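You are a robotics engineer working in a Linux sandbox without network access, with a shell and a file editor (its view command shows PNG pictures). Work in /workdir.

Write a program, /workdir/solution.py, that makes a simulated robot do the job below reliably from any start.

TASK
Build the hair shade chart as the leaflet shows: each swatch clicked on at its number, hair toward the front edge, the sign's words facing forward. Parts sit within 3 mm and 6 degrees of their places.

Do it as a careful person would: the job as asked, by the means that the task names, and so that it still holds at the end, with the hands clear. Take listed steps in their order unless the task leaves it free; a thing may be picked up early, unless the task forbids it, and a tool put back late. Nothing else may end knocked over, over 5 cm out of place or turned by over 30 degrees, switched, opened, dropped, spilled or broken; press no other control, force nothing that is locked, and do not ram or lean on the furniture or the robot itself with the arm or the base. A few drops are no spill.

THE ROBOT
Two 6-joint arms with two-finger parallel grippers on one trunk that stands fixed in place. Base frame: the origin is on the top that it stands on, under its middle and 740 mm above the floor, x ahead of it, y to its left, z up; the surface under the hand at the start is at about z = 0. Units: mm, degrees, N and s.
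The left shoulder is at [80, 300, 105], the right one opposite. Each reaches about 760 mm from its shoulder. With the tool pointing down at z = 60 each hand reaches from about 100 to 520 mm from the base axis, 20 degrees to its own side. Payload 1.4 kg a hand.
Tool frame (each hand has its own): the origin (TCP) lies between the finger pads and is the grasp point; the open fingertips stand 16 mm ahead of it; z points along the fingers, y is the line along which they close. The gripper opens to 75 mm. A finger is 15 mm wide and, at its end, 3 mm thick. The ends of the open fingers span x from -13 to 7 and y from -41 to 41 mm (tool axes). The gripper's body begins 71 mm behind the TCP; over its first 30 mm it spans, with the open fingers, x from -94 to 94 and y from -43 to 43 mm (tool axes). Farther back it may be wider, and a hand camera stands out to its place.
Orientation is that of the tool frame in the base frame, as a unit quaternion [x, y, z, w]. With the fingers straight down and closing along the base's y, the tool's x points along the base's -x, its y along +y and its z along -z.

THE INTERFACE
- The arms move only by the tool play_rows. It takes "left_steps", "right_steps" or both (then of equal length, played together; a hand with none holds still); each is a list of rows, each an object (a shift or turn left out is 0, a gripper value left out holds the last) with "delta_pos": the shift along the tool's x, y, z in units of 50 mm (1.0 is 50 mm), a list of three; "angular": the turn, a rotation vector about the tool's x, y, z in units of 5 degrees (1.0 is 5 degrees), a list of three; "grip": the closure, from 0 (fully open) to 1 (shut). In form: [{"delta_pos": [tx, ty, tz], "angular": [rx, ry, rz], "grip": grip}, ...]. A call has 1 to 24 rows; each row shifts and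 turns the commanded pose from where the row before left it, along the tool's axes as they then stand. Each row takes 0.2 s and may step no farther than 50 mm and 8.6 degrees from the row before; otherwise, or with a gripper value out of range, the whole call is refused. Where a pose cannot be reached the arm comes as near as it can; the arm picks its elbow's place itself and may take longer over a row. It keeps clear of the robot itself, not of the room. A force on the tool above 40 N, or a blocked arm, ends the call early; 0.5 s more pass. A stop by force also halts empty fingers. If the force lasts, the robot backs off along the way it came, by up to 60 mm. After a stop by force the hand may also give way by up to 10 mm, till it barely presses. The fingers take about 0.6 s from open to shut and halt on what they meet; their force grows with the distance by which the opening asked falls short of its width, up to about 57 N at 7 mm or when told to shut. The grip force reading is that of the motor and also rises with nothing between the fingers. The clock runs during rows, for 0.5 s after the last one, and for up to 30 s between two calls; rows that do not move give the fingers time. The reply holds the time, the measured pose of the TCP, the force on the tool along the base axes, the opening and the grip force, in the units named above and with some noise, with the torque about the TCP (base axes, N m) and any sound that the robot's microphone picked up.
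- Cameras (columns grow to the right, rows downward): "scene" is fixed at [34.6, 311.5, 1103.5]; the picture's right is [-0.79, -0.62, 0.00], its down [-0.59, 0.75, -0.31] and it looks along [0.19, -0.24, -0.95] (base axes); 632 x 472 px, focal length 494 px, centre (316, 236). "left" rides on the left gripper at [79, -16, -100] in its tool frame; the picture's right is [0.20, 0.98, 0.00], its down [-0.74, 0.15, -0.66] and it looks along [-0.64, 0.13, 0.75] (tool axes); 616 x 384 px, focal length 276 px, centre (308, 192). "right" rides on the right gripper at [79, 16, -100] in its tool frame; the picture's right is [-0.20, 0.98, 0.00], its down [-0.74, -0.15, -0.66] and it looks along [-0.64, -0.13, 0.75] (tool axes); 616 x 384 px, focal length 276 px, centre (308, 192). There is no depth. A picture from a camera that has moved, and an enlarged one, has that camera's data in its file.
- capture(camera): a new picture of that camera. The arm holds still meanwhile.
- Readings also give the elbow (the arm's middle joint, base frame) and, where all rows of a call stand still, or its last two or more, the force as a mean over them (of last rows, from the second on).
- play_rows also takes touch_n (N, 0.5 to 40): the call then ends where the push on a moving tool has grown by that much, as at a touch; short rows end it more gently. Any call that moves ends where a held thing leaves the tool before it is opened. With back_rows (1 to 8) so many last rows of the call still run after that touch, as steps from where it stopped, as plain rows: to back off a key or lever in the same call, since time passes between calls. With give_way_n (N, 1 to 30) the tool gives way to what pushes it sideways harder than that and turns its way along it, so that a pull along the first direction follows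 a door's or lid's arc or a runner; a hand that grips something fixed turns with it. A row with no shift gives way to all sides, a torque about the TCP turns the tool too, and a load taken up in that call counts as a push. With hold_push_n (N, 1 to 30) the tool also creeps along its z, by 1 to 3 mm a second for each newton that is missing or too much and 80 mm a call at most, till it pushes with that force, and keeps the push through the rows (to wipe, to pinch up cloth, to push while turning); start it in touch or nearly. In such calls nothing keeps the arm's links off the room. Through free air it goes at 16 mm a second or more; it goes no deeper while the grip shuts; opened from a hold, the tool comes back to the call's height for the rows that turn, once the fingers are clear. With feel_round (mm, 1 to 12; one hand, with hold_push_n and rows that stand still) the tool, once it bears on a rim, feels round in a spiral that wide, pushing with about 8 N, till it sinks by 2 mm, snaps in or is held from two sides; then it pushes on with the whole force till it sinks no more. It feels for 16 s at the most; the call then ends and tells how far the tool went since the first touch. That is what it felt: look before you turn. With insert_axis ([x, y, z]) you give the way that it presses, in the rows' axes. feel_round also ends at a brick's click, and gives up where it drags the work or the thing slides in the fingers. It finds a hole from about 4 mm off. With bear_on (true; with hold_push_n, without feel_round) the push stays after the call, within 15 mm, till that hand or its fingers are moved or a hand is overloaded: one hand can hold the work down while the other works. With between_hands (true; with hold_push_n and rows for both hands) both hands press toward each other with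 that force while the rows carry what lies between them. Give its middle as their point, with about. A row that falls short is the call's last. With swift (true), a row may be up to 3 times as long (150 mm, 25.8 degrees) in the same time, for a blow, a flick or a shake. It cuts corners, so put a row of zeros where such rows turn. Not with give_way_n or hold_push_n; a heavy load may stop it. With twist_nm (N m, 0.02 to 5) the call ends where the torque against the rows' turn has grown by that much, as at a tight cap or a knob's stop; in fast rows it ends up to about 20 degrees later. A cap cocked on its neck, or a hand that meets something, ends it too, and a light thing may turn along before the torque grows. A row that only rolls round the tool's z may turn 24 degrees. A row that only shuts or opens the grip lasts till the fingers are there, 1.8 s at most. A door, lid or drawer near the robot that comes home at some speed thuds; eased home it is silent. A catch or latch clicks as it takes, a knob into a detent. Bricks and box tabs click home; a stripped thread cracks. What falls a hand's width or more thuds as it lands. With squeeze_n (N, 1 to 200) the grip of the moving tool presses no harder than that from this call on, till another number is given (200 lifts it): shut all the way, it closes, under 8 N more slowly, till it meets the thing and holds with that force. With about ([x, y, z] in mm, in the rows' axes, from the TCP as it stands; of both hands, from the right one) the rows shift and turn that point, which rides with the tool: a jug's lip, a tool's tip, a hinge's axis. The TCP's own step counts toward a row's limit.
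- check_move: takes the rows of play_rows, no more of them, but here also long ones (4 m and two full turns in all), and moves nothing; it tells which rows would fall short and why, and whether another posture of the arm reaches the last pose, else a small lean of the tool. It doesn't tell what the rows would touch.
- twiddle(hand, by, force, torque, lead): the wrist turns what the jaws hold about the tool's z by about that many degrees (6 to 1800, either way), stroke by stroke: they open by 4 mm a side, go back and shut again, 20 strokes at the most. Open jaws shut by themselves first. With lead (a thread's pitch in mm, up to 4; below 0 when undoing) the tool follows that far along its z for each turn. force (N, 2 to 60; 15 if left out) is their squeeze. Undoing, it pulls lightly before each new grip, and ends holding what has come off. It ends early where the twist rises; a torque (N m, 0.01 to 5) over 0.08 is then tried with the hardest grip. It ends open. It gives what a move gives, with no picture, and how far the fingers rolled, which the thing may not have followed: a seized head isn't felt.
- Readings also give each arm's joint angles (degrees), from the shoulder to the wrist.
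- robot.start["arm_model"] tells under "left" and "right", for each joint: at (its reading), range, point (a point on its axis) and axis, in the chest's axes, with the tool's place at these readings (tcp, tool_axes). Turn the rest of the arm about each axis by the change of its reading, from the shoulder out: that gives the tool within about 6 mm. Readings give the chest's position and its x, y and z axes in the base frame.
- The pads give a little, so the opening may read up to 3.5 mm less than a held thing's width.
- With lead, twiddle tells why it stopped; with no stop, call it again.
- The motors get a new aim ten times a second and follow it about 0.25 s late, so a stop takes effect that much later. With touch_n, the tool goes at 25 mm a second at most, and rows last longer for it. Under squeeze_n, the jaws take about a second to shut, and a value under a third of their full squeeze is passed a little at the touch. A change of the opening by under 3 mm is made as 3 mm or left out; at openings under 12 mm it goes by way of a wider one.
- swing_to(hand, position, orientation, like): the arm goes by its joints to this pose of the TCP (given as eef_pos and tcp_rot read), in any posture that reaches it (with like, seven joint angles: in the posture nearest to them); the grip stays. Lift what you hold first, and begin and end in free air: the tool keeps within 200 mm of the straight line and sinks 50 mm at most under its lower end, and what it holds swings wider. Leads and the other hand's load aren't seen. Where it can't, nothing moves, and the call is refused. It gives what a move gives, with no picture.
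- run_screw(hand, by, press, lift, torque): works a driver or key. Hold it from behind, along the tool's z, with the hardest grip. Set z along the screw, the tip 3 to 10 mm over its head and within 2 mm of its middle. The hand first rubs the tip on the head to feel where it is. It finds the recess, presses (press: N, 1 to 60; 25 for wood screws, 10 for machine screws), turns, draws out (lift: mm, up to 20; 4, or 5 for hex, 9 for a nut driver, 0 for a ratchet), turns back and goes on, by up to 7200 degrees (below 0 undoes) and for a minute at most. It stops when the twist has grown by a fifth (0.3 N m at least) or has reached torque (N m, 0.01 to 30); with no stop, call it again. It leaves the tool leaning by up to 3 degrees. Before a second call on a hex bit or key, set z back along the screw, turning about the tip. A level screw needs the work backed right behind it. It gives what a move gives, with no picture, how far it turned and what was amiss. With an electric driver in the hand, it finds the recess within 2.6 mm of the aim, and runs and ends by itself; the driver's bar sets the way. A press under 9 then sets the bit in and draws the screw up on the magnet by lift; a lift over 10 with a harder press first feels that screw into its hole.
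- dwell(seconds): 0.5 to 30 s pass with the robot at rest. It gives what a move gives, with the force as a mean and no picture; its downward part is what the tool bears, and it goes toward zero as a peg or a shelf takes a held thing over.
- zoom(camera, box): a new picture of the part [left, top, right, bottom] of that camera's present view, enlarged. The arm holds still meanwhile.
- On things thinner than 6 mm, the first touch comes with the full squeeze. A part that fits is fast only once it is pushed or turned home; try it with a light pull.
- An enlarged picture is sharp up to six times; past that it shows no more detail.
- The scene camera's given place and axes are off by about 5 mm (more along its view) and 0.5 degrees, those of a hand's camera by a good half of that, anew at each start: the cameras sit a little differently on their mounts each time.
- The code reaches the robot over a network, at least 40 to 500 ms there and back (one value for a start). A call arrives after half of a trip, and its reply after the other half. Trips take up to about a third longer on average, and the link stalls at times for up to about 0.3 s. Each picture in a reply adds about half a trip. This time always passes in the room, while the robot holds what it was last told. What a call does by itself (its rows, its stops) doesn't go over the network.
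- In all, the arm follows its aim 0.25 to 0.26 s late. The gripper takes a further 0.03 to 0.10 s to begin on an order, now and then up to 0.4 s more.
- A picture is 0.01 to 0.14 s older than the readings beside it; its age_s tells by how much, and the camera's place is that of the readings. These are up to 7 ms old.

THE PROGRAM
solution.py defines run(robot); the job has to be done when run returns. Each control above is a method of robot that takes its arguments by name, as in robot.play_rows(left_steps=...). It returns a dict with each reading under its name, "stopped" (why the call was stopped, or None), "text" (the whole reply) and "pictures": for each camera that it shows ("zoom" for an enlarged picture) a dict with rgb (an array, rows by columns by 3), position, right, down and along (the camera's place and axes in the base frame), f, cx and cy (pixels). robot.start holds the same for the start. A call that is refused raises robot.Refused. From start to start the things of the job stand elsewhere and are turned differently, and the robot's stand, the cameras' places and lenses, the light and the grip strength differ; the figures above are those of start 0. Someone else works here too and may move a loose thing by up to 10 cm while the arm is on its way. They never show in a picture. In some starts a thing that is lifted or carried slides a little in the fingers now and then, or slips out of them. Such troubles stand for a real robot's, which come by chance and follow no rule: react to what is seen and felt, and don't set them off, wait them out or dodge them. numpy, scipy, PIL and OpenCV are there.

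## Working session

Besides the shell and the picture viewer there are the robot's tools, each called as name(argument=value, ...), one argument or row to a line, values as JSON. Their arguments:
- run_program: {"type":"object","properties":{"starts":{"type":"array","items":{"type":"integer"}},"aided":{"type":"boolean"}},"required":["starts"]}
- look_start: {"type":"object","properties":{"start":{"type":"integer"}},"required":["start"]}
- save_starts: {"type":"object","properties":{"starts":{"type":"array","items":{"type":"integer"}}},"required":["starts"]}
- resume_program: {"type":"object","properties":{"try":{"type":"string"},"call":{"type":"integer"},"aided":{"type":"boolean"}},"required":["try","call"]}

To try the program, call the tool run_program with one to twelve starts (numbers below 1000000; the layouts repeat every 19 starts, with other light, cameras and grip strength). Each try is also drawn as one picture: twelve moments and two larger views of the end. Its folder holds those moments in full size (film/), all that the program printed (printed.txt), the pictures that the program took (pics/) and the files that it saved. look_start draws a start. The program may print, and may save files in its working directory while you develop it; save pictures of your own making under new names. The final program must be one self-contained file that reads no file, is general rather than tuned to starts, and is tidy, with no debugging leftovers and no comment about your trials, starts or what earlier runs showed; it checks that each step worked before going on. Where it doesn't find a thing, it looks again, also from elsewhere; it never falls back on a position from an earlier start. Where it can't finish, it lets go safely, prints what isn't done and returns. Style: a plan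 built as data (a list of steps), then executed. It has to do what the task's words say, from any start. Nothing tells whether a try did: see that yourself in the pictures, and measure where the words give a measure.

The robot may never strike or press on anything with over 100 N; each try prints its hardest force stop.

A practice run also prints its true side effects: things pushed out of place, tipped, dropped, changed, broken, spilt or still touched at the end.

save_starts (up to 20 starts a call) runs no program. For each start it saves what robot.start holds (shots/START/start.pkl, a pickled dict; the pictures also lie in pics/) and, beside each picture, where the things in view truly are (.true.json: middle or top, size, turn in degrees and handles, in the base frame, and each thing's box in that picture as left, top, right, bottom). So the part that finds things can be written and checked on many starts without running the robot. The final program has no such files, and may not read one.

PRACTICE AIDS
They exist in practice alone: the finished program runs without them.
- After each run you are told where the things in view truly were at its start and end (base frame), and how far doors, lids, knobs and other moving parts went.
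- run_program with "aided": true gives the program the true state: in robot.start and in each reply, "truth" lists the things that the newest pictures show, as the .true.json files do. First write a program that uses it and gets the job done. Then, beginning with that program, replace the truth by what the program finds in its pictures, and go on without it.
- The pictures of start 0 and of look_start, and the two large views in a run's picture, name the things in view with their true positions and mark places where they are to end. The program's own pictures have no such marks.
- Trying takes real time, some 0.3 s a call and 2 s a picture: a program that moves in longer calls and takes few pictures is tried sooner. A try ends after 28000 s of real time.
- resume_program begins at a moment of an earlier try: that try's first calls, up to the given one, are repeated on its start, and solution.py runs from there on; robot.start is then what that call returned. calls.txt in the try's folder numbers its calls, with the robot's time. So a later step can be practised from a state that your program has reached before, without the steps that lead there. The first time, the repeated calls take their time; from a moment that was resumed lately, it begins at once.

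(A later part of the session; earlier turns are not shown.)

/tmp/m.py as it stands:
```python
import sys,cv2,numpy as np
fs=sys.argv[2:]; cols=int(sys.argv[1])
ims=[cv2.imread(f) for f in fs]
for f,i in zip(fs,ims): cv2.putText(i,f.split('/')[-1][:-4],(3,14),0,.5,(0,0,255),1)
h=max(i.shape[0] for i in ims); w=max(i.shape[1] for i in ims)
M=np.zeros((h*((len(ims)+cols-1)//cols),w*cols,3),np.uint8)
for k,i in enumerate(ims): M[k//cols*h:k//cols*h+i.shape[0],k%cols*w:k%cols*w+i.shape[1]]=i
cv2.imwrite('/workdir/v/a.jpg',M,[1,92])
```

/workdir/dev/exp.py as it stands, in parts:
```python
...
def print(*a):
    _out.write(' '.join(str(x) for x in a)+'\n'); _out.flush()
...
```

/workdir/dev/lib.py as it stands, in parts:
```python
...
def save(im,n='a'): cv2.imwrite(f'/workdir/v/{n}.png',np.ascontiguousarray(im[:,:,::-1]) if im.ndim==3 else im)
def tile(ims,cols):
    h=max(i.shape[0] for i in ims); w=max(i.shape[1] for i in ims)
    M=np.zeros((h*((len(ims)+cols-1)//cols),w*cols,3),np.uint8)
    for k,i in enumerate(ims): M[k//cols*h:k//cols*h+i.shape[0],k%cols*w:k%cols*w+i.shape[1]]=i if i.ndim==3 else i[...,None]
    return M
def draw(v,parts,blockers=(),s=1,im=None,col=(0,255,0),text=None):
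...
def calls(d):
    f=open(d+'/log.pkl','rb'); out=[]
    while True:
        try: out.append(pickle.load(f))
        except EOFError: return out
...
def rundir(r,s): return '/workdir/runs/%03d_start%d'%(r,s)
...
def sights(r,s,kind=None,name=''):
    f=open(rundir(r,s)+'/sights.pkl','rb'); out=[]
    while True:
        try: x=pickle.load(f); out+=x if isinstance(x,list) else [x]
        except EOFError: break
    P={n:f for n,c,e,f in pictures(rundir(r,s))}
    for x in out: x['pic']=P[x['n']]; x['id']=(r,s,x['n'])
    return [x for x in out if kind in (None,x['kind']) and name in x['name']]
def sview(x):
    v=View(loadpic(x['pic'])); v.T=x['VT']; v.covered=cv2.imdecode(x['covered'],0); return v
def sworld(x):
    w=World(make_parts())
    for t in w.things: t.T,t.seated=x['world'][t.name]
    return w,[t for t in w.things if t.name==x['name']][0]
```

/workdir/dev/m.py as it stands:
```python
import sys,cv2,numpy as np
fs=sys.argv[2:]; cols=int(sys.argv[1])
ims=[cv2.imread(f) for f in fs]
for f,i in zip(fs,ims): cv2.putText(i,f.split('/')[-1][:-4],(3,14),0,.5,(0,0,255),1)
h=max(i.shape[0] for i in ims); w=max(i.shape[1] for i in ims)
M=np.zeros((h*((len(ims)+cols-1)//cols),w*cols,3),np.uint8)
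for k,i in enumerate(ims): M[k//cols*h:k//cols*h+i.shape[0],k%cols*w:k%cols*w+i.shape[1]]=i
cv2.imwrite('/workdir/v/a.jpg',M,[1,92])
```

View /workdir/v/a.jpg

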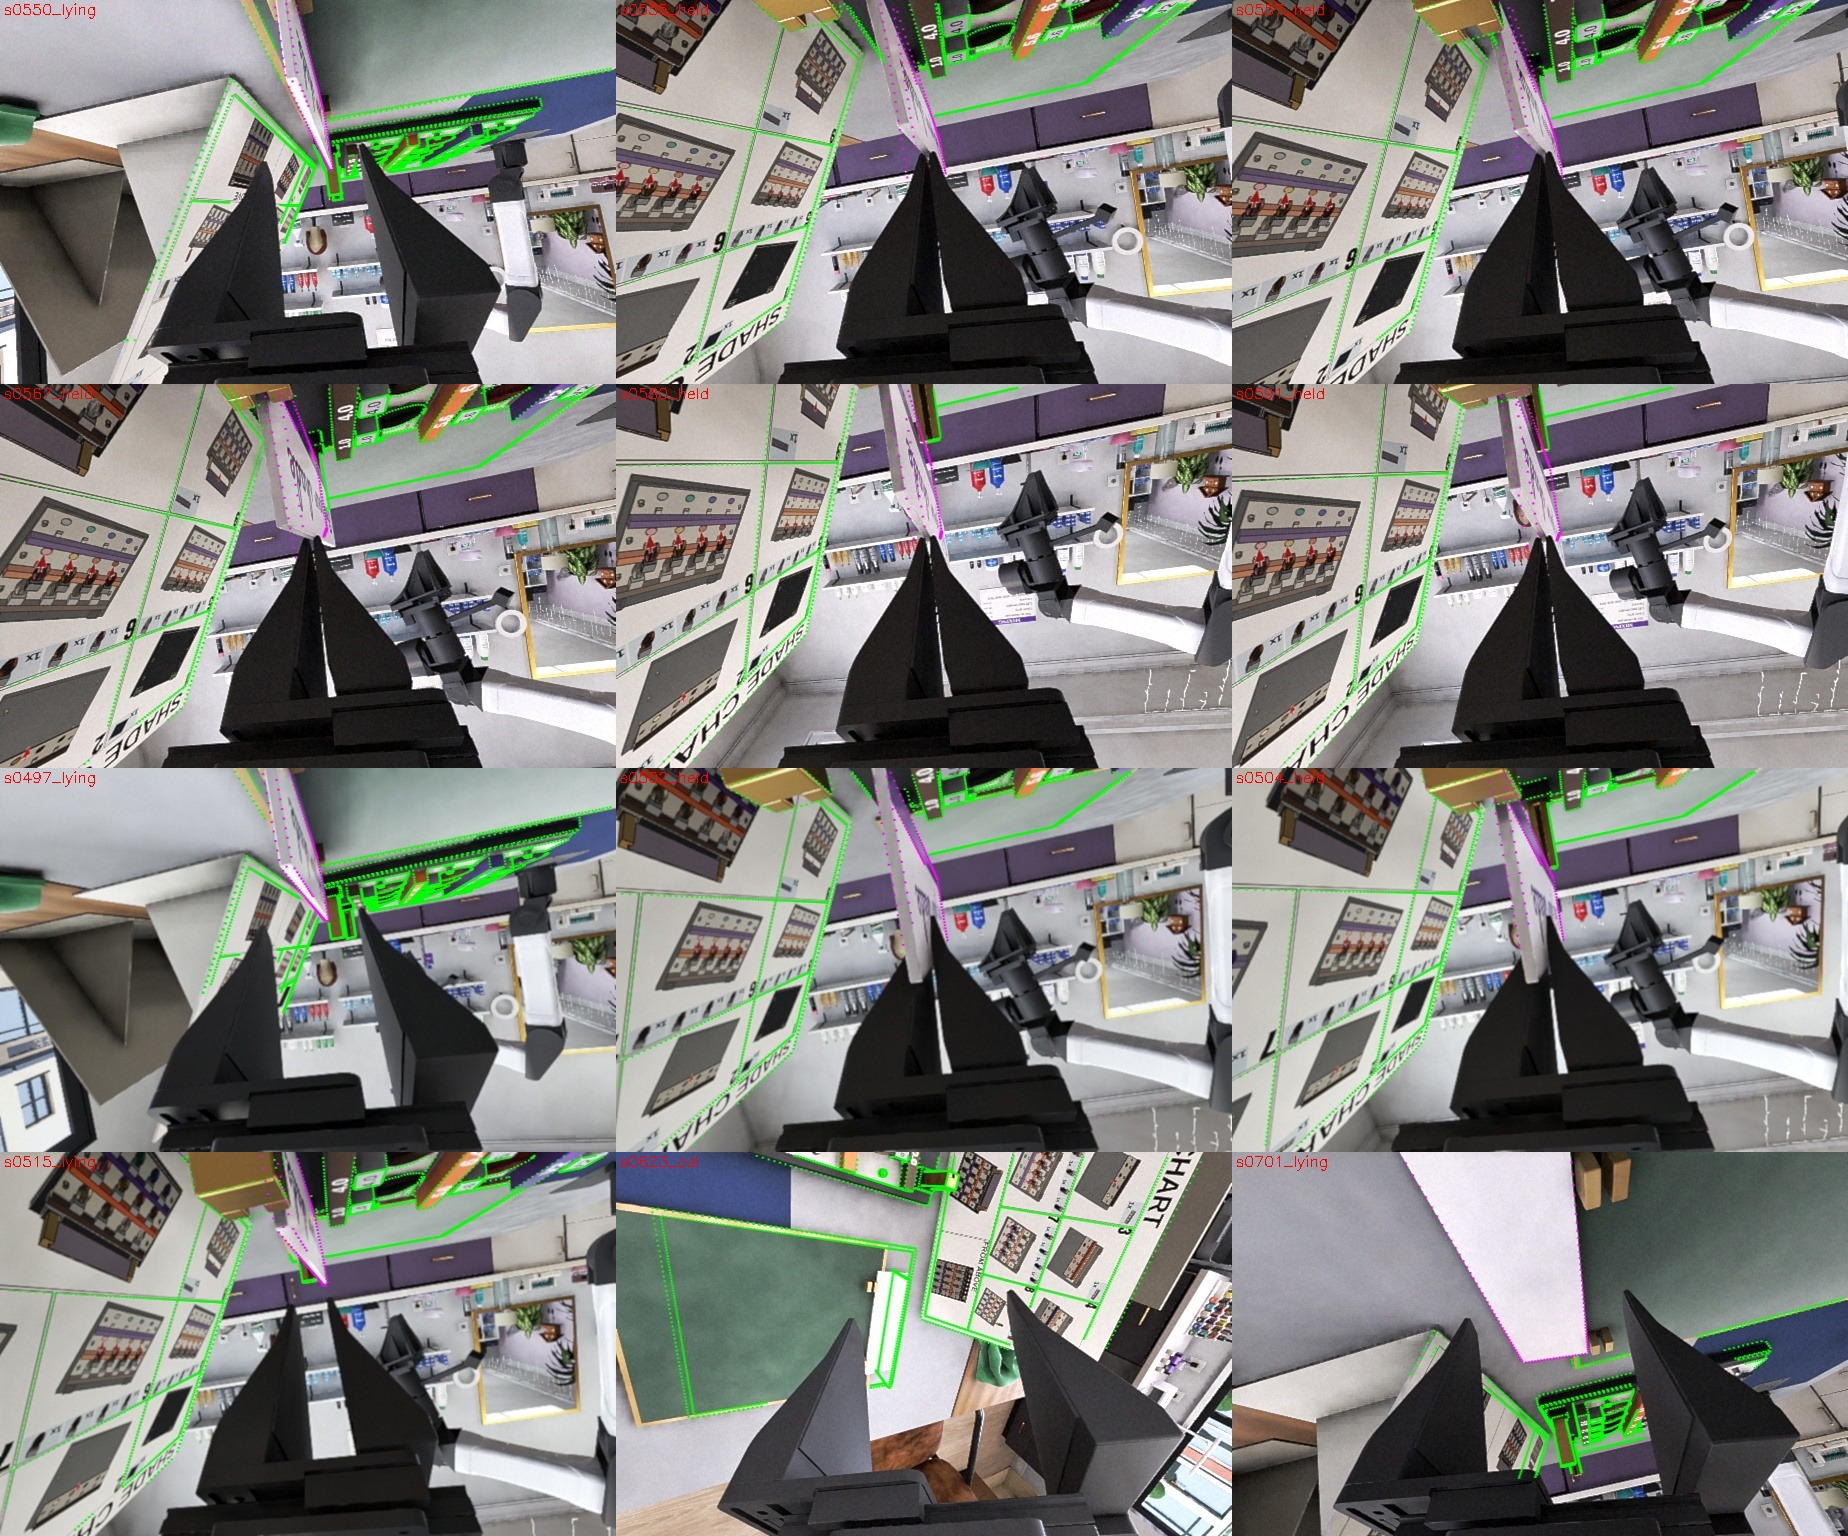

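```bash
cd /workdir && d=runs/041_start770077; grep -n "right tray" $d/out.txt | cut -c1-170; ls $d/film 2>/dev/null | head -20; python dev/m.py 1 $d/s0545_survey.jpg $d/s0614_survey.jpg; python - <<'E'
exec(open('/workdir/dev/lib.py').read())
for n,name,kw,e in calls(rundir(41,770077)):
    if (549<=n<=556 or 591<=n<=600) and 'right_eef_pos' in e: print(n,name,len(kw.get('right_steps',[])),e['t'],e['right_eef_pos'],e['right_wrist_force'],e['right_gripper_width'],e.get('stopped'),[l for l in e.get('text','').split('\n') if 'sound' in l or 'heard' in l])
E
```

```text
5:16 15   find right tray [ 330.42 -238.62 0. ] 0 0 [0.61 0.74 1. 0.4 ]
30:25 70   review right tray [-0.03 -0.14 0. -0. -0. -0.01] [0.54 0.89 0. 0.65] [ 330.42 -238.62 0. ]
43:27 74   review right tray [ 0.02 0.03 -0. 0. -0. 0.02] [0.44 0.93 0. 0.43] [ 330.39 -238.75 0. ]
105:80 166   confirm right tray [-0.04 0.14 0. -0. -0. 0. ] [0.62 0.85 0. ]
165:129 260   confirm right tray [-0.04 0.14 0. -0. -0. 0. ] [0.63 0.85 0. ]
301:246 512   confirm right tray [-0.03 0.12 0. -0. -0. 0.01] [0.64 0.85 0. ]
326:267 547   confirm right tray [-0.03 0.12 0. -0. -0. 0.01] [0.64 0.85 0. ]
475:379 786   confirm right tray [ 0.05 0.1 0. -0. -0. 0.02] [0.65 0.85 0. ]
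592:473 980   confirm right tray [ 0.07 0.1 0. -0. -0. 0.02] [0.65 0.85 0. ]
679:545 1152   confirm right tray [ 0.11 0.1 0. -0. -0. 0.02] [0.65 0.85 0. ]
752:614 1342   confirm right tray [-4.11 -2.23 0. -0. -0. -0.03] [0.49 0.46 0. ]
759:623 1378   review right tray [-0.6 -0.24 0. -0. 0. -0.15] [0.42 0.48 0. 0.68] [ 326.28 -240.99 0. ]
760:623 1378   DISMISS right tray [ 326.28 -240.99 0. ]
763:628 1378   find right tray [ 274.17 -241.25 0. ] 0 0 [0.51 0.67 0.7 0.23]
766:630 1392   review right tray [-0.03 -0.01 -0. 0. -0. -0.02] [0.4 0.78 0. 0.53] [ 274.17 -241.25 0. ]
802:682 1495   confirm right tray [-0.51 0.04 0. -0. -0. -0.06] [0.65 0.72 0. ]
809:691 1533   review right tray [ 0.06 -0.09 -0. -0. 0. -0.07] [0.49 0.7 0. 0.68] [ 274.17 -241.25 0. ]
812:698 1544   review right tray [-0.15 0.1 -0. 0. 0. 0.1 ] [0.46 0.94 0. 0.41] [ 274.24 -241.34 0. ]
861:745 1671   confirm right tray [-0.39 0.02 0. -0. -0. -0.09] [0.71 0.86 0. ]
00_0s.png
01_81s.png
02_136s.png
03_209s.png
04_324s.png
05_509s.png
06_720s.png
07_880s.png
08_1047s.png
09_1286s.png
10_1495s.png
11_1685s.png
549 play_rows 20 1172.4 [472.0, -292.4, 96.0] [-0.8, 0.5, 0.1] 45.1 None []
551 play_rows 13 1176.6 [470.3, -287.5, 63.4] [1.5, -0.3, 0.6] 17.3 None []
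552 play_rows 2 1177.8 [470.2, -288.2, 63.6] [-0.2, -0.3, 0.0] 2.6 None []
553 play_rows 12 1180.9 [401.8, -291.8, 93.6] [2.0, -0.5, -0.4] 1.9 None []
554 play_rows 19 1185.4 [454.9, 45.5, 145.1] [1.6, 0.7, 0.6] 1.9 None []
556 play_rows 13 1189.3 [470.3, 47.5, 135.4] [-3.4, -1.0, -1.2] 1.9 None []
592 swing_to 0 1315.6 [476.3, 42.2, 148.7] [0.2, 0.0, -1.8] 2.2 None []
593 play_rows 2 1316.7 [476.3, 42.2, 148.7] [-0.6, -0.4, -0.8] 2.2 None []
594 play_rows 4 1318.1 [476.8, 41.8, 172.2] [0.4, 0.6, -1.2] 2.2 None []
595 play_rows 16 1322.1 [465.6, -305.4, 92.1] [1.0, 0.4, 0.2] 2.2 None []
597 play_rows 8 1324.9 [447.2, -298.7, 71.4] [0.5, -0.3, 3.2] 1.9 None []
598 play_rows 3 1326.2 [448.7, -298.7, 73.4] [-1.6, 0.5, -0.6] 14.9 None []
599 play_rows 5 1327.8 [468.6, -304.6, 99.8] [-0.2, 0.2, -0.8] 14.9 None []
600 play_rows 0 1330.5 [468.6, -304.6, 99.8] [0.7, 0.2, -0.5] 14.9 None []
```

View /workdir/v/a.jpg

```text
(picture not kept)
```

```bash
cd /workdir && cat src/f_arm.py | sed -n 1,330p
```

```text
# ---------------------------------------------------------------- the arms

PINCH = np.array([-1, 0, 11])
# A finger's sections from its tip on (z, x from, x to, thickness): as the hand's camera sees it, and the room that it needs.
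FINGER = np.array([(16, -3, 5, 3), (13, -9, 7.4, 3), (6, -14, 7.4, 3.4), (-4.5, -21, 7, 4), (-11, -26, 7.5, 6.3), (-18, -30, 8, 8.5),
                   (-25, -35, 8.5, 11), (-32, -40, 9, 13), (-42, -47, 10, 16), (-53, -54, 13, 21), (-65, -62, 16, 26)])
WEDGE = np.vstack([FINGER[:2], FINGER[2] + np.outer(np.linspace(0, 1, 12) ** 1.4, (-65, -88, 16, 26) - FINGER[2])])
BODY = np.vstack([grid(np.linspace(-94, 94, 10), np.linspace(-45, 45, 6), [-71]), grid([-94, -50, 0], [-58, 58], [-71, -100]),
                  grid([60, 85, 108], [-40, -20, 0, 20, 40], [-78, -120]), grid([-85, -5], [-40, 0, 40], [-170, -260])])
# Balls (x, y, z, radius) round the right hand's camera, body and fingers that the upper arm's axis must keep out of.
BULGES = np.array([(80, 19, -124, 73), (-20, 45, -63, 82), (-20, -45, -63, 84), (-10, 0, 4, 86)])
REST = np.array([-35, 0, 95, 65, 90, 0.0])
HIDEOUTS = [np.r_[turn, bends] for turn in (-135, -112, -90, -68) for bends in ((35, 45, 80, 90, 0.0), REST[1:])]
STIFFNESS = np.radians([80, 80, 80, 10, 10, 10]) * 1000
SLACK, LAG = np.array([0.3, 0.35, 0.35, 0.5, 0.5, 0.5]), np.array([0.12, 0.33, 0.33, 0.28, 0.25, 0.2])


def finger_points(width, sections=WEDGE):
    return np.vstack([grid(np.linspace(x0, x1, 3 + int((x1 - x0) / 20)), [s * width / 2, s * (width / 2 + thick)], [z])
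                      for s in (-1, 1) for z, x0, x1, thick in sections])


def finger_shape(width):
    outline = ([(10.3, 17.1, -45), (7, 4, -4.5), (7.4, 3, 12)], [(5.1, 0, 16), (-2.9, 0, 16)], [(-8.9, 0, 13), (-40, 0, -32)])
    return Shape([], soft=[(0, 1, 0, 1, -301, -300)], step=1.5,
                 lines=[([(x, s * (width / 2 + y), z) for x, y, z in line], (1, 0, 0)) for s in (-1, 1) for line in outline])


class Chain:
    """Kinematics of an arm with six joints: turn, three bends, a sideways bend and roll."""

    def __init__(self, model, chest):
        q, self.limits, P = (np.delete(np.array(model[key], float), 2, 0) for key in ("at", "range", "point"))
        P += chest
        self.side, self.foot = np.sign(model["axis"][0][2]), np.r_[P[0, :2], 0]
        r, _, z = ((P - self.foot) @ Rz(self.side * q[0])).T
        plane = z + 1j * r
        self.shoulder, self.upper, self.fore = plane[1], abs(plane[2] - plane[1]), abs(plane[3] - plane[2])
        self.kink = np.degrees(np.angle(plane[3] - plane[2])) - q[1] - q[2]
        self.wrist = ((plane[4] - plane[3]) / np.exp(1j * np.radians(q[1:4].sum()))).real
        self.tip = np.zeros(3)
        self.tip = app(inv(self.fk(q)), np.add(model["tcp"], chest))

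    def joints(self, q):
        """Shoulder, elbow and the two wrist points."""
        slope = np.radians(np.cumsum(q[..., 1:4], -1) + (0, self.kink, 0))
        links = np.exp(1j * slope) * (self.upper, self.fore, self.wrist)
        plane = self.shoulder + np.cumsum(np.concatenate([0 * links[..., :1], links], -1), -1)
        turn = np.radians(self.side * q[..., :1])
        return self.foot + np.stack([plane.imag * np.cos(turn), plane.imag * np.sin(turn), plane.real], -1)

    def fk(self, q):
        T = np.tile(np.eye(4), q.shape[:-1] + (1, 1))
        T[..., :3, :3] = Rz(self.side * q[..., 0]) @ Ry(q[..., 1:4].sum(-1)) @ Rx(self.side * (q[..., 4] - 90)) @ Rz(self.side * q[..., 5])
        T[..., :3, 3] = self.joints(q)[..., 3, :] + T[..., :3, :3] @ self.tip
        return T

    def ik(self, T):
        """Joint angles for poses. Out of reach, the elbow comes out straight."""
        R = T[..., :3, :3]
        x, y, z = np.moveaxis(T[..., :3, 3] - R @ self.tip - self.foot, -1, 0)
        turn = np.arctan2(y, x)
        c, s = np.cos(turn)[..., None], np.sin(turn)[..., None]
        out, across = c * R[..., 0, :] + s * R[..., 1, :], c * R[..., 1, :] - s * R[..., 0, :]
        pitch = np.arctan2(out[..., 2], R[..., 2, 2]) % (2 * np.pi)
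        span = z + 1j * np.hypot(x, y) - self.wrist * np.exp(1j * pitch) - self.shoulder
        bend = np.arccos(np.clip((abs(span) ** 2 - self.upper ** 2 - self.fore ** 2) / (2 * self.upper * self.fore), -1, 1))
        lift, elbow = np.angle(span / (self.upper + self.fore * np.exp(1j * bend))), bend - np.radians(self.kink)
        return np.degrees(np.stack([self.side * turn, lift, elbow, pitch - lift - elbow,
                                    np.pi / 2 - self.side * np.arcsin(np.clip(across[..., 2], -1, 1)),
                                    self.side * np.arctan2(across[..., 0], across[..., 1])], -1))

    def room(self, q):
        """Degrees left to the nearest joint limit. A nearly straight elbow counts as one, and so does the hand near the upper arm."""
        shoulder, elbow = np.split(self.joints(q)[..., :2, :], 2, -2)
        balls, along = app(self.fk(q), BULGES[:, :3] * (1, self.side, 1)) - shoulder, unit(elbow - shoulder)
        apart = norm(balls - np.maximum((balls * along).sum(-1, keepdims=True), 0) * along) - BULGES[:, 3]
        return np.concatenate([q - self.limits[:, 0], self.limits[:, 1] - q, (q[..., 2:3] + self.kink - 10) / 3, apart / 2.5], -1).min(-1)

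    def jacobian(self, q):
        """The tool's twist, in its own axes, for a degree of each joint."""
        return np.array([to_twist(T) for T in inv(self.fk(q)) @ self.fk(q + 0.01 * np.eye(6))]).T / 0.01


class Correction:
    """Where the tool truly is for given joint readings, learnt from pictures by a Kalman filter.

    The state holds the stand's offset, each joint's offset and sag, and a smooth remainder at the tool.
    """

    WAVES = 40

    def __init__(self, chain):
        rng = np.random.default_rng(0)
        self.chain, self.phases = chain, rng.uniform(0, 2 * np.pi, self.WAVES)
        self.waves = rng.normal(size=(self.WAVES, 6)) / (25, 30, 50, 40, 40, 70)
        sigma = np.r_[12, 12, 2, 0.3, 0.3, 0.6, np.tile([1.8, 0.4, 0.4, 0.4, 0.4], 6), 1, 1, 1, 0.3, 0.3, 0.3,
                      np.tile([1.5, 1.5, 1, 0.3, 0.3, 0.3], self.WAVES) * np.sqrt(2 / self.WAVES)]
        self.x, self.P = np.zeros(len(sigma)), np.diag(sigma ** 2)

    def terms(self, q):
        loads = np.r_[1, np.sin(np.radians(np.r_[np.cumsum(q[1:4]), q[4] - 90]))]
        return loads, np.r_[1, np.cos(self.waves @ q + self.phases)]

    def errors(self, q):
        loads, waves = self.terms(q)
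        return from_twist(self.x[:6]), self.x[6:36].reshape(6, 5) @ loads, from_twist(waves @ self.x[36:].reshape(-1, 6))

    def tool(self, q):
        stand, offsets, rest = self.errors(q)
        return stand @ self.chain.fk(q + offsets) @ rest

    def readings(self, T, near):
        """The joint readings that go with true poses, taking the errors as they are near some readings."""
        stand, offsets, rest = self.errors(near)
        return self.chain.ik(inv(stand) @ T @ inv(rest)) - offsets

    def slopes(self, q):
        T, (loads, waves) = self.tool(q), self.terms(q)
        stand = np.array([to_twist(inv(T) @ from_twist(d) @ T) for d in 0.01 * np.eye(6)]).T / 0.01
        return np.c_[stand, np.kron(self.chain.jacobian(q + self.errors(q)[1]), loads), np.kron(waves, np.eye(6))]

    def doubt(self, q):
        H = self.slopes(q)
        return H @ self.P @ H.T

    def learn(self, q, T, cov):
        before, noise = self.x, 4 * cov + np.diag([0.4, 0.4, 0.4, 0.12, 0.12, 0.12]) ** 2
        for _ in range(2):
            H = self.slopes(q)
            gain = self.P @ H.T @ inv(H @ self.P @ H.T + noise)
            self.x = before + gain @ (to_twist(inv(self.tool(q)) @ T) + H @ (self.x - before))
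        self.P = self.P - gain @ H @ self.P


class Setback(Exception):
    """A move did not do what it should."""


class Link:
    """The robot, with its latest readings and how often it was stopped. Clicks are put down to the part being worked on."""

    def __init__(self, robot):
        self.robot, self.state, self.stops, self.work = robot, robot.start, 0, None

    def call(self, name, **arguments):
        try:
            reply = getattr(self.robot, name)(**arguments)
        except self.robot.Refused as refusal:
            raise Setback(f"{name} was refused: {refusal}") from refusal
        called(name, arguments, reply)  #D
        if "left_eef_pos" in reply:
            self.state = reply
        snapped, popped = (str(reply.get("heard")).rfind(sound) for sound in ("snap", "pop"))
        if self.work and snapped != popped:
            self.work.clicked = snapped > popped
        if reply.get("stopped") or "out of reach" in reply["text"]:
            self.stops += 1
            raise Setback(reply.get("stopped") or "the arm fell short")
        return reply

    def view(self, camera, zoom=1):
        """A camera's view, put together from enlarged pictures wherever it shows the table."""
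        whole = self.call("capture", camera=camera)["pictures"][camera]
        view = View(whole)
        if zoom == 1:
            return view
        tile, uv = view.size / zoom, np.clip(view.project(grid(*np.linspace(*TABLE, 20).T, [0, 80])), 1, view.size - 1)
        cells = np.unique((uv - uv.min(0)) // (tile - 3), axis=0)
        boxes = [np.r_[start, start + tile].tolist() for start in np.minimum(uv.min(0) + cells * (tile - 3), view.size - tile)]
        return View(stitch(whole, [self.call("zoom", camera=camera, box=box)["pictures"]["zoom"] for box in boxes], zoom))


class Arm:
    """One arm. Joint angles are always as read; poses of the tool are always true ones."""

    def __init__(self, link, hand):
        self.link, self.hand = link, hand
        self.chain = Chain(link.state["arm_model"][hand], link.state["chest position"])
        self.correction, self.fix = Correction(self.chain), np.eye(4)
        self.aim, self.droop, self.anchored = self.q, np.zeros(6), None
        self.held = self.hold = self.first_hold = self.taken_at = None
        view = View(link.state["pictures"][hand])
        view.T = inv(self.read_pose) @ view.T
        fingers = fit([view], [(finger_shape(self.width), np.eye(4))], shift(*view.T[:3, 3]), (2.5, 2.5, 2.5, 0.15, 0.15, 0.15))
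        self.mount = inv(fingers.move) @ view.T if fingers.score > 0.5 else view.T

    def reading(self, name):
        return np.array(self.link.state[f"{self.hand}_{name}"], float)

    @property
    def read_pose(self):
        return pose(Rotation.from_quat(self.reading("tcp_rot")).as_matrix(), self.reading("eef_pos"))

    @property
    def q(self):
        return self.chain.ik(self.read_pose)

    @property
    def width(self):
        return float(self.reading("gripper_width"))

    @property
    def tool(self):
        return self.correction.tool(self.q) @ self.fix

    def heed_stops(self):
        """Narrows the range of each joint whose reading is far off, since it meets its stop that much earlier."""
        offsets = 1.5 * self.correction.errors(REST)[1]
        self.chain.limits -= np.c_[np.minimum(0, offsets + 3), np.maximum(0, offsets - 3)]

    def angles(self, T):
        q = self.q
        for _ in range(3):
            q = self.correction.readings(T @ inv(self.fix), q)
        return q

    def misses(self, points, T):
        """How far some points of the held part are from where they would be at a pose."""
        return app(self.tool @ self.hold, points) - app(T, points)

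    def push(self, force, at):
        """How far the joints' aims must lead for a force at a point."""
        T = self.tool
        wrench = np.r_[force @ T[:3, :3], np.degrees(1) ** -1 * np.cross(at - T[:3, 3], force) @ T[:3, :3]]
        return np.degrees(self.chain.jacobian(self.q).T @ wrench) / STIFFNESS

    def anchor(self):
        """Rows are steps from the commanded pose, which a stop shifts and which slowly drifts. This sets it to a known one again.

        A cramped arm refuses that; then the pose as read has to do till the next time.
        """
        adrift = gap(self.chain.fk(self.aim), self.read_pose)[0] > 15 or np.abs(self.droop).max() > 1.3
        if adrift or self.anchored != self.link.stops:
            self.aim, self.droop, self.anchored = self.q, np.zeros(6), None
            with contextlib.suppress(Setback):
                self.link.call("swing_to", hand=self.hand, position=list(self.reading("eef_pos")),
                               orientation=list(self.reading("tcp_rot")), like=list(self.reading("joint angles")))
                self.anchored = self.link.stops

    def play(self, path, width=None):
        """Plays one row for each set of joint angles."""
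        limits = self.chain.limits + (0.5, -0.5)
        limits[2, 0] = 5 - self.chain.kink
        aims = [self.aim]
        for q in np.clip(np.array(path) + self.droop, *limits.T):
            distance, angle = gap(self.chain.fk(aims[-1]), self.chain.fk(q))
            aims += list(np.linspace(aims[-1], q, int(max(distance / 48, angle / 8.3)) + 2)[1:])
        poses = self.chain.fk(np.array(aims))
        rows = [{"delta_pos": list(x[:3] / 50), "angular": list(x[3:] / 5)} for x in map(to_twist, inv(poses[:-1]) @ poses[1:])]
        if width is not None:
            rows[0]["grip"] = float(np.clip(1 - width / 75, 0, 1))
        for first in range(0, len(rows), 24):
            self.link.call("play_rows", **{self.hand + "_steps": rows[first:first + 24]})
        self.aim = aims[-1]

    def paced(self, corners, speed):
        """Rows through some sets of joint angles, at a share of the top speed, with a soft start and end."""
        corners = [self.aim - self.droop] + list(corners)
        fine = np.vstack([np.linspace(a, b, 20) for a, b in zip(corners, corners[1:])])
        poses = self.chain.fk(fine)
        steps = inv(poses[:-1]) @ poses[1:]
        turns = np.degrees(Rotation.from_matrix(steps[:, :3, :3]).magnitude())
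        effort = np.r_[0, np.cumsum(np.maximum(norm(steps[:, :3, 3]) / 47, turns / 8.1) + 1e-6)] / speed
        count = np.arange(int(effort[-1] + 2.7))
        marks = np.cumsum(np.minimum(1, 0.37 * (1 + np.minimum(count, count[::-1]))))
        return np.array([np.interp(marks / marks[-1] * effort[-1], effort, joint) for joint in fine.T]).T

    def shaken(self, q):
        """Rows that sway round some joint angles less and less, which leaves no joint stuck by friction."""
        return q + np.outer([1, -0.8, 0.62, -0.48, 0.36, -0.26, 0.17, -0.09, 0], 1.7 * SLACK * (1, 1, -1, 1, 1, 1))

    def straight(self, poses, speed):
        """Rows along straight lines through some poses, each joint's aim leading by what its friction takes."""
        poses = [self.correction.tool(self.aim - self.droop) @ self.fix, *poses]
        path = self.paced([self.angles(between(A, B, s)) for A, B in zip(poses, poses[1:]) for s in (1 / 3, 2 / 3, 1)], speed)
        trends = itertools.accumulate(np.diff([self.q, *path], axis=0), lambda trend, step: np.clip(trend + step / 0.4, -1, 1),
                                      initial=np.zeros(6))
        return path + LAG * np.array(list(trends))[1:]

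    def glide(self, T, speed=0.25, width=None):
        self.play(self.straight([T], speed), width)

    def settle(self, *poses, width=None):
        """Brings the tool to a pose nearby, by way of others, as closely as its friction allows."""
        q = self.angles(poses[-1])
        if self.chain.room(q) < 0:
            raise Setback("it is out of reach")
        path = self.straight(poses, 0.22)[:-1] if gap(self.tool, poses[-1])[0] > 5 else []
        self.play([*path, *self.shaken(q)], width)
        note("   settle", to_twist(inv(poses[-1]) @ self.tool), q - self.q, self.droop)  #D
        distance, miss = gap(self.tool, poses[-1])[0], q - self.q
        if distance > 9:
            self.anchored = None
            raise Setback("the hand is held up")
        if distance < 4.5 or self.tool[2, 3] < poses[-1][2, 3] - distance / 2:
            self.droop = self.droop + 0.8 * miss - 0.45 * np.clip(miss, -0.25, 0.25)
        self.anchor()

    def grip(self, width):
        self.play([self.aim - self.droop] * 2, width)

    def mask(self, view, q):
        """Masks the arm, at some joint angles, in another camera's view."""
        joints = np.vstack([self.chain.foot, self.chain.joints(q)])
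        for a, b in zip(joints, joints[1:]):
            view.cover(np.vstack([end + grid(*[[-38, 38]] * 3) @ Rz(self.chain.side * q[0]).T for end in (a, b)]))
        for piece in BODY, *np.split(finger_points(self.width), 2):
            view.cover(app(self.correction.tool(q), piece))

    def view(self, zoom=1):
        """A picture of the hand's camera with the gripper masked."""
        view, T = self.link.view(self.hand, zoom), self.tool
        view.T = T @ self.mount
        for finger in np.split(finger_points(self.width, FINGER), 2):
            view.cover(app(T, finger[finger[:, 2] > -5]), 3 * zoom)
            view.cover(app(T, finger[finger[:, 2] < -4]), 4 * zoom)
        view.cover(app(T, grid([-94, 5], [-60, 60], [-66, -80])), 5 * zoom)
        return view
```

```bash
cd /workdir && sed -n '/^class Sighting/,/^def /p' src/e_find.py; grep -n "def record" -A12 dev/wrap.py; cat > dev/t37.py <<'E'
exec(open('/workdir/dev/lib.py').read())
def note(*a): pass
ims=[]
X=sights(41,770077,'held','sign')[:5]+sights(41,121059,'held','sign')[:1]
for x in X:
    v=sview(x); w,thing=sworld(x); print(x['n'],[k for k in x if k not in('world','covered','VT')])
    im=draw(v,[],s=3)[0:660,700:1150].copy(); cv2.putText(im,str(x['n']),(3,12),0,.45,(255,255,0)); ims.append(im)
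save(tile(ims,3))
E
python dev/t37.py
```

```text
class Sighting:
    """A thing's pose as fitted to a view, with the evidence of colours, edges and fine detail."""

    def __init__(self, view, thing, T, sigma, blockers=(), axes=None, tries=300):
        border = 3 * max(sigma[:3]) * view.f / norm(T[:3, 3] - view.T[:3, 3]) + 15
        self.view = view.around(app(T, thing.shape.corners), border)
        frame = pose(None, app(T, thing.shape.boxes[0].mean(1))) if axes is None else axes
        self.fit = fit([self.view], [(thing.shape, T)], frame, sigma, blockers, tries, 3)
        self.T, self.edges = self.fit.move @ T, self.fit.score
        self.paint, self.marks = self.looks_like(thing)
        self.score = self.paint + self.edges + 0.5 * self.marks
        eye = view.T[:3, 3]
        self.shown = self.fit.count / (1 + len(thing.shape.outline(app(inv(self.T), eye))[0]))
        belied = sum(norm(app(self.T, thing.middle) - point) < 12 and norm(eye - source) < 40 for point, source in thing.mirages)
        self.evidence = self.score - thing.proof - 0.4 * belied - 2 * max(0, 0.25 - self.shown)

    def looks_like(self, thing):
        return (paint_scores(self.view, thing, self.T[None, :3, :3], self.T[None, :3, 3])[0],
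                max(thing.marks(self.view, self.T @ twin) for twin in thing.twins()))


def search(view, thing, area, floor, blockers=(), keep=6):
27:def record(kind, eyes, view, thing, arm=None):
28-    with open('sights.pkl', 'ab') as f: pickle.dump(dict(kind=kind, n=_S['n'], VT=view.T, covered=cv2.imencode('.png', view.covered)[1], name=thing.name, world={t.name: (t.T, t.seated) for t in eyes.world.things}, tool=arm and arm.tool, first=arm and arm.first_hold), f)
29-def spy(arm, tag):
30-    if _S.get('spy'):
31-        Q = app(inv(arm.mount), PINCH + (0, 0, 6)); c = np.round(Q[:2] / Q[2] * 276 + (308, 192)); arm.link.call('zoom', camera=arm.hand, box=np.r_[c - (102.5, 64), c + (102.5, 64)].tolist())
32-        with open('spy.pkl', 'ab') as f: pickle.dump(dict(tag=tag, n=_S['n'], name=arm.held.name, hand=arm.hand, mount=arm.mount, tool=arm.tool, hold=arm.hold, first=arm.first_hold, width=arm.width), f)
33-class _P(pickle.Pickler):
34-    def persistent_id(s, o):
35-        if o is _S.get('robot', _S): return 'robot'
36-        if isinstance(o, type) and globals().get(o.__name__) is o and o.__name__ != 'Rotation': return o.__name__
37-class _U(pickle.Unpickler):
38-    def persistent_load(s, k): return _S.get('robot') if k == 'robot' else globals()[k]
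39-def checkpoint(b, tag):
555 ['kind', 'n', 'name', 'tool', 'first', 'pic', 'id']
557 ['kind', 'n', 'name', 'tool', 'first', 'pic', 'id']
567 ['kind', 'n', 'name', 'tool', 'first', 'pic', 'id']
580 ['kind', 'n', 'name', 'tool', 'first', 'pic', 'id']
591 ['kind', 'n', 'name', 'tool', 'first', 'pic', 'id']
521 ['kind', 'n', 'name', 'tool', 'first', 'pic', 'id']
```

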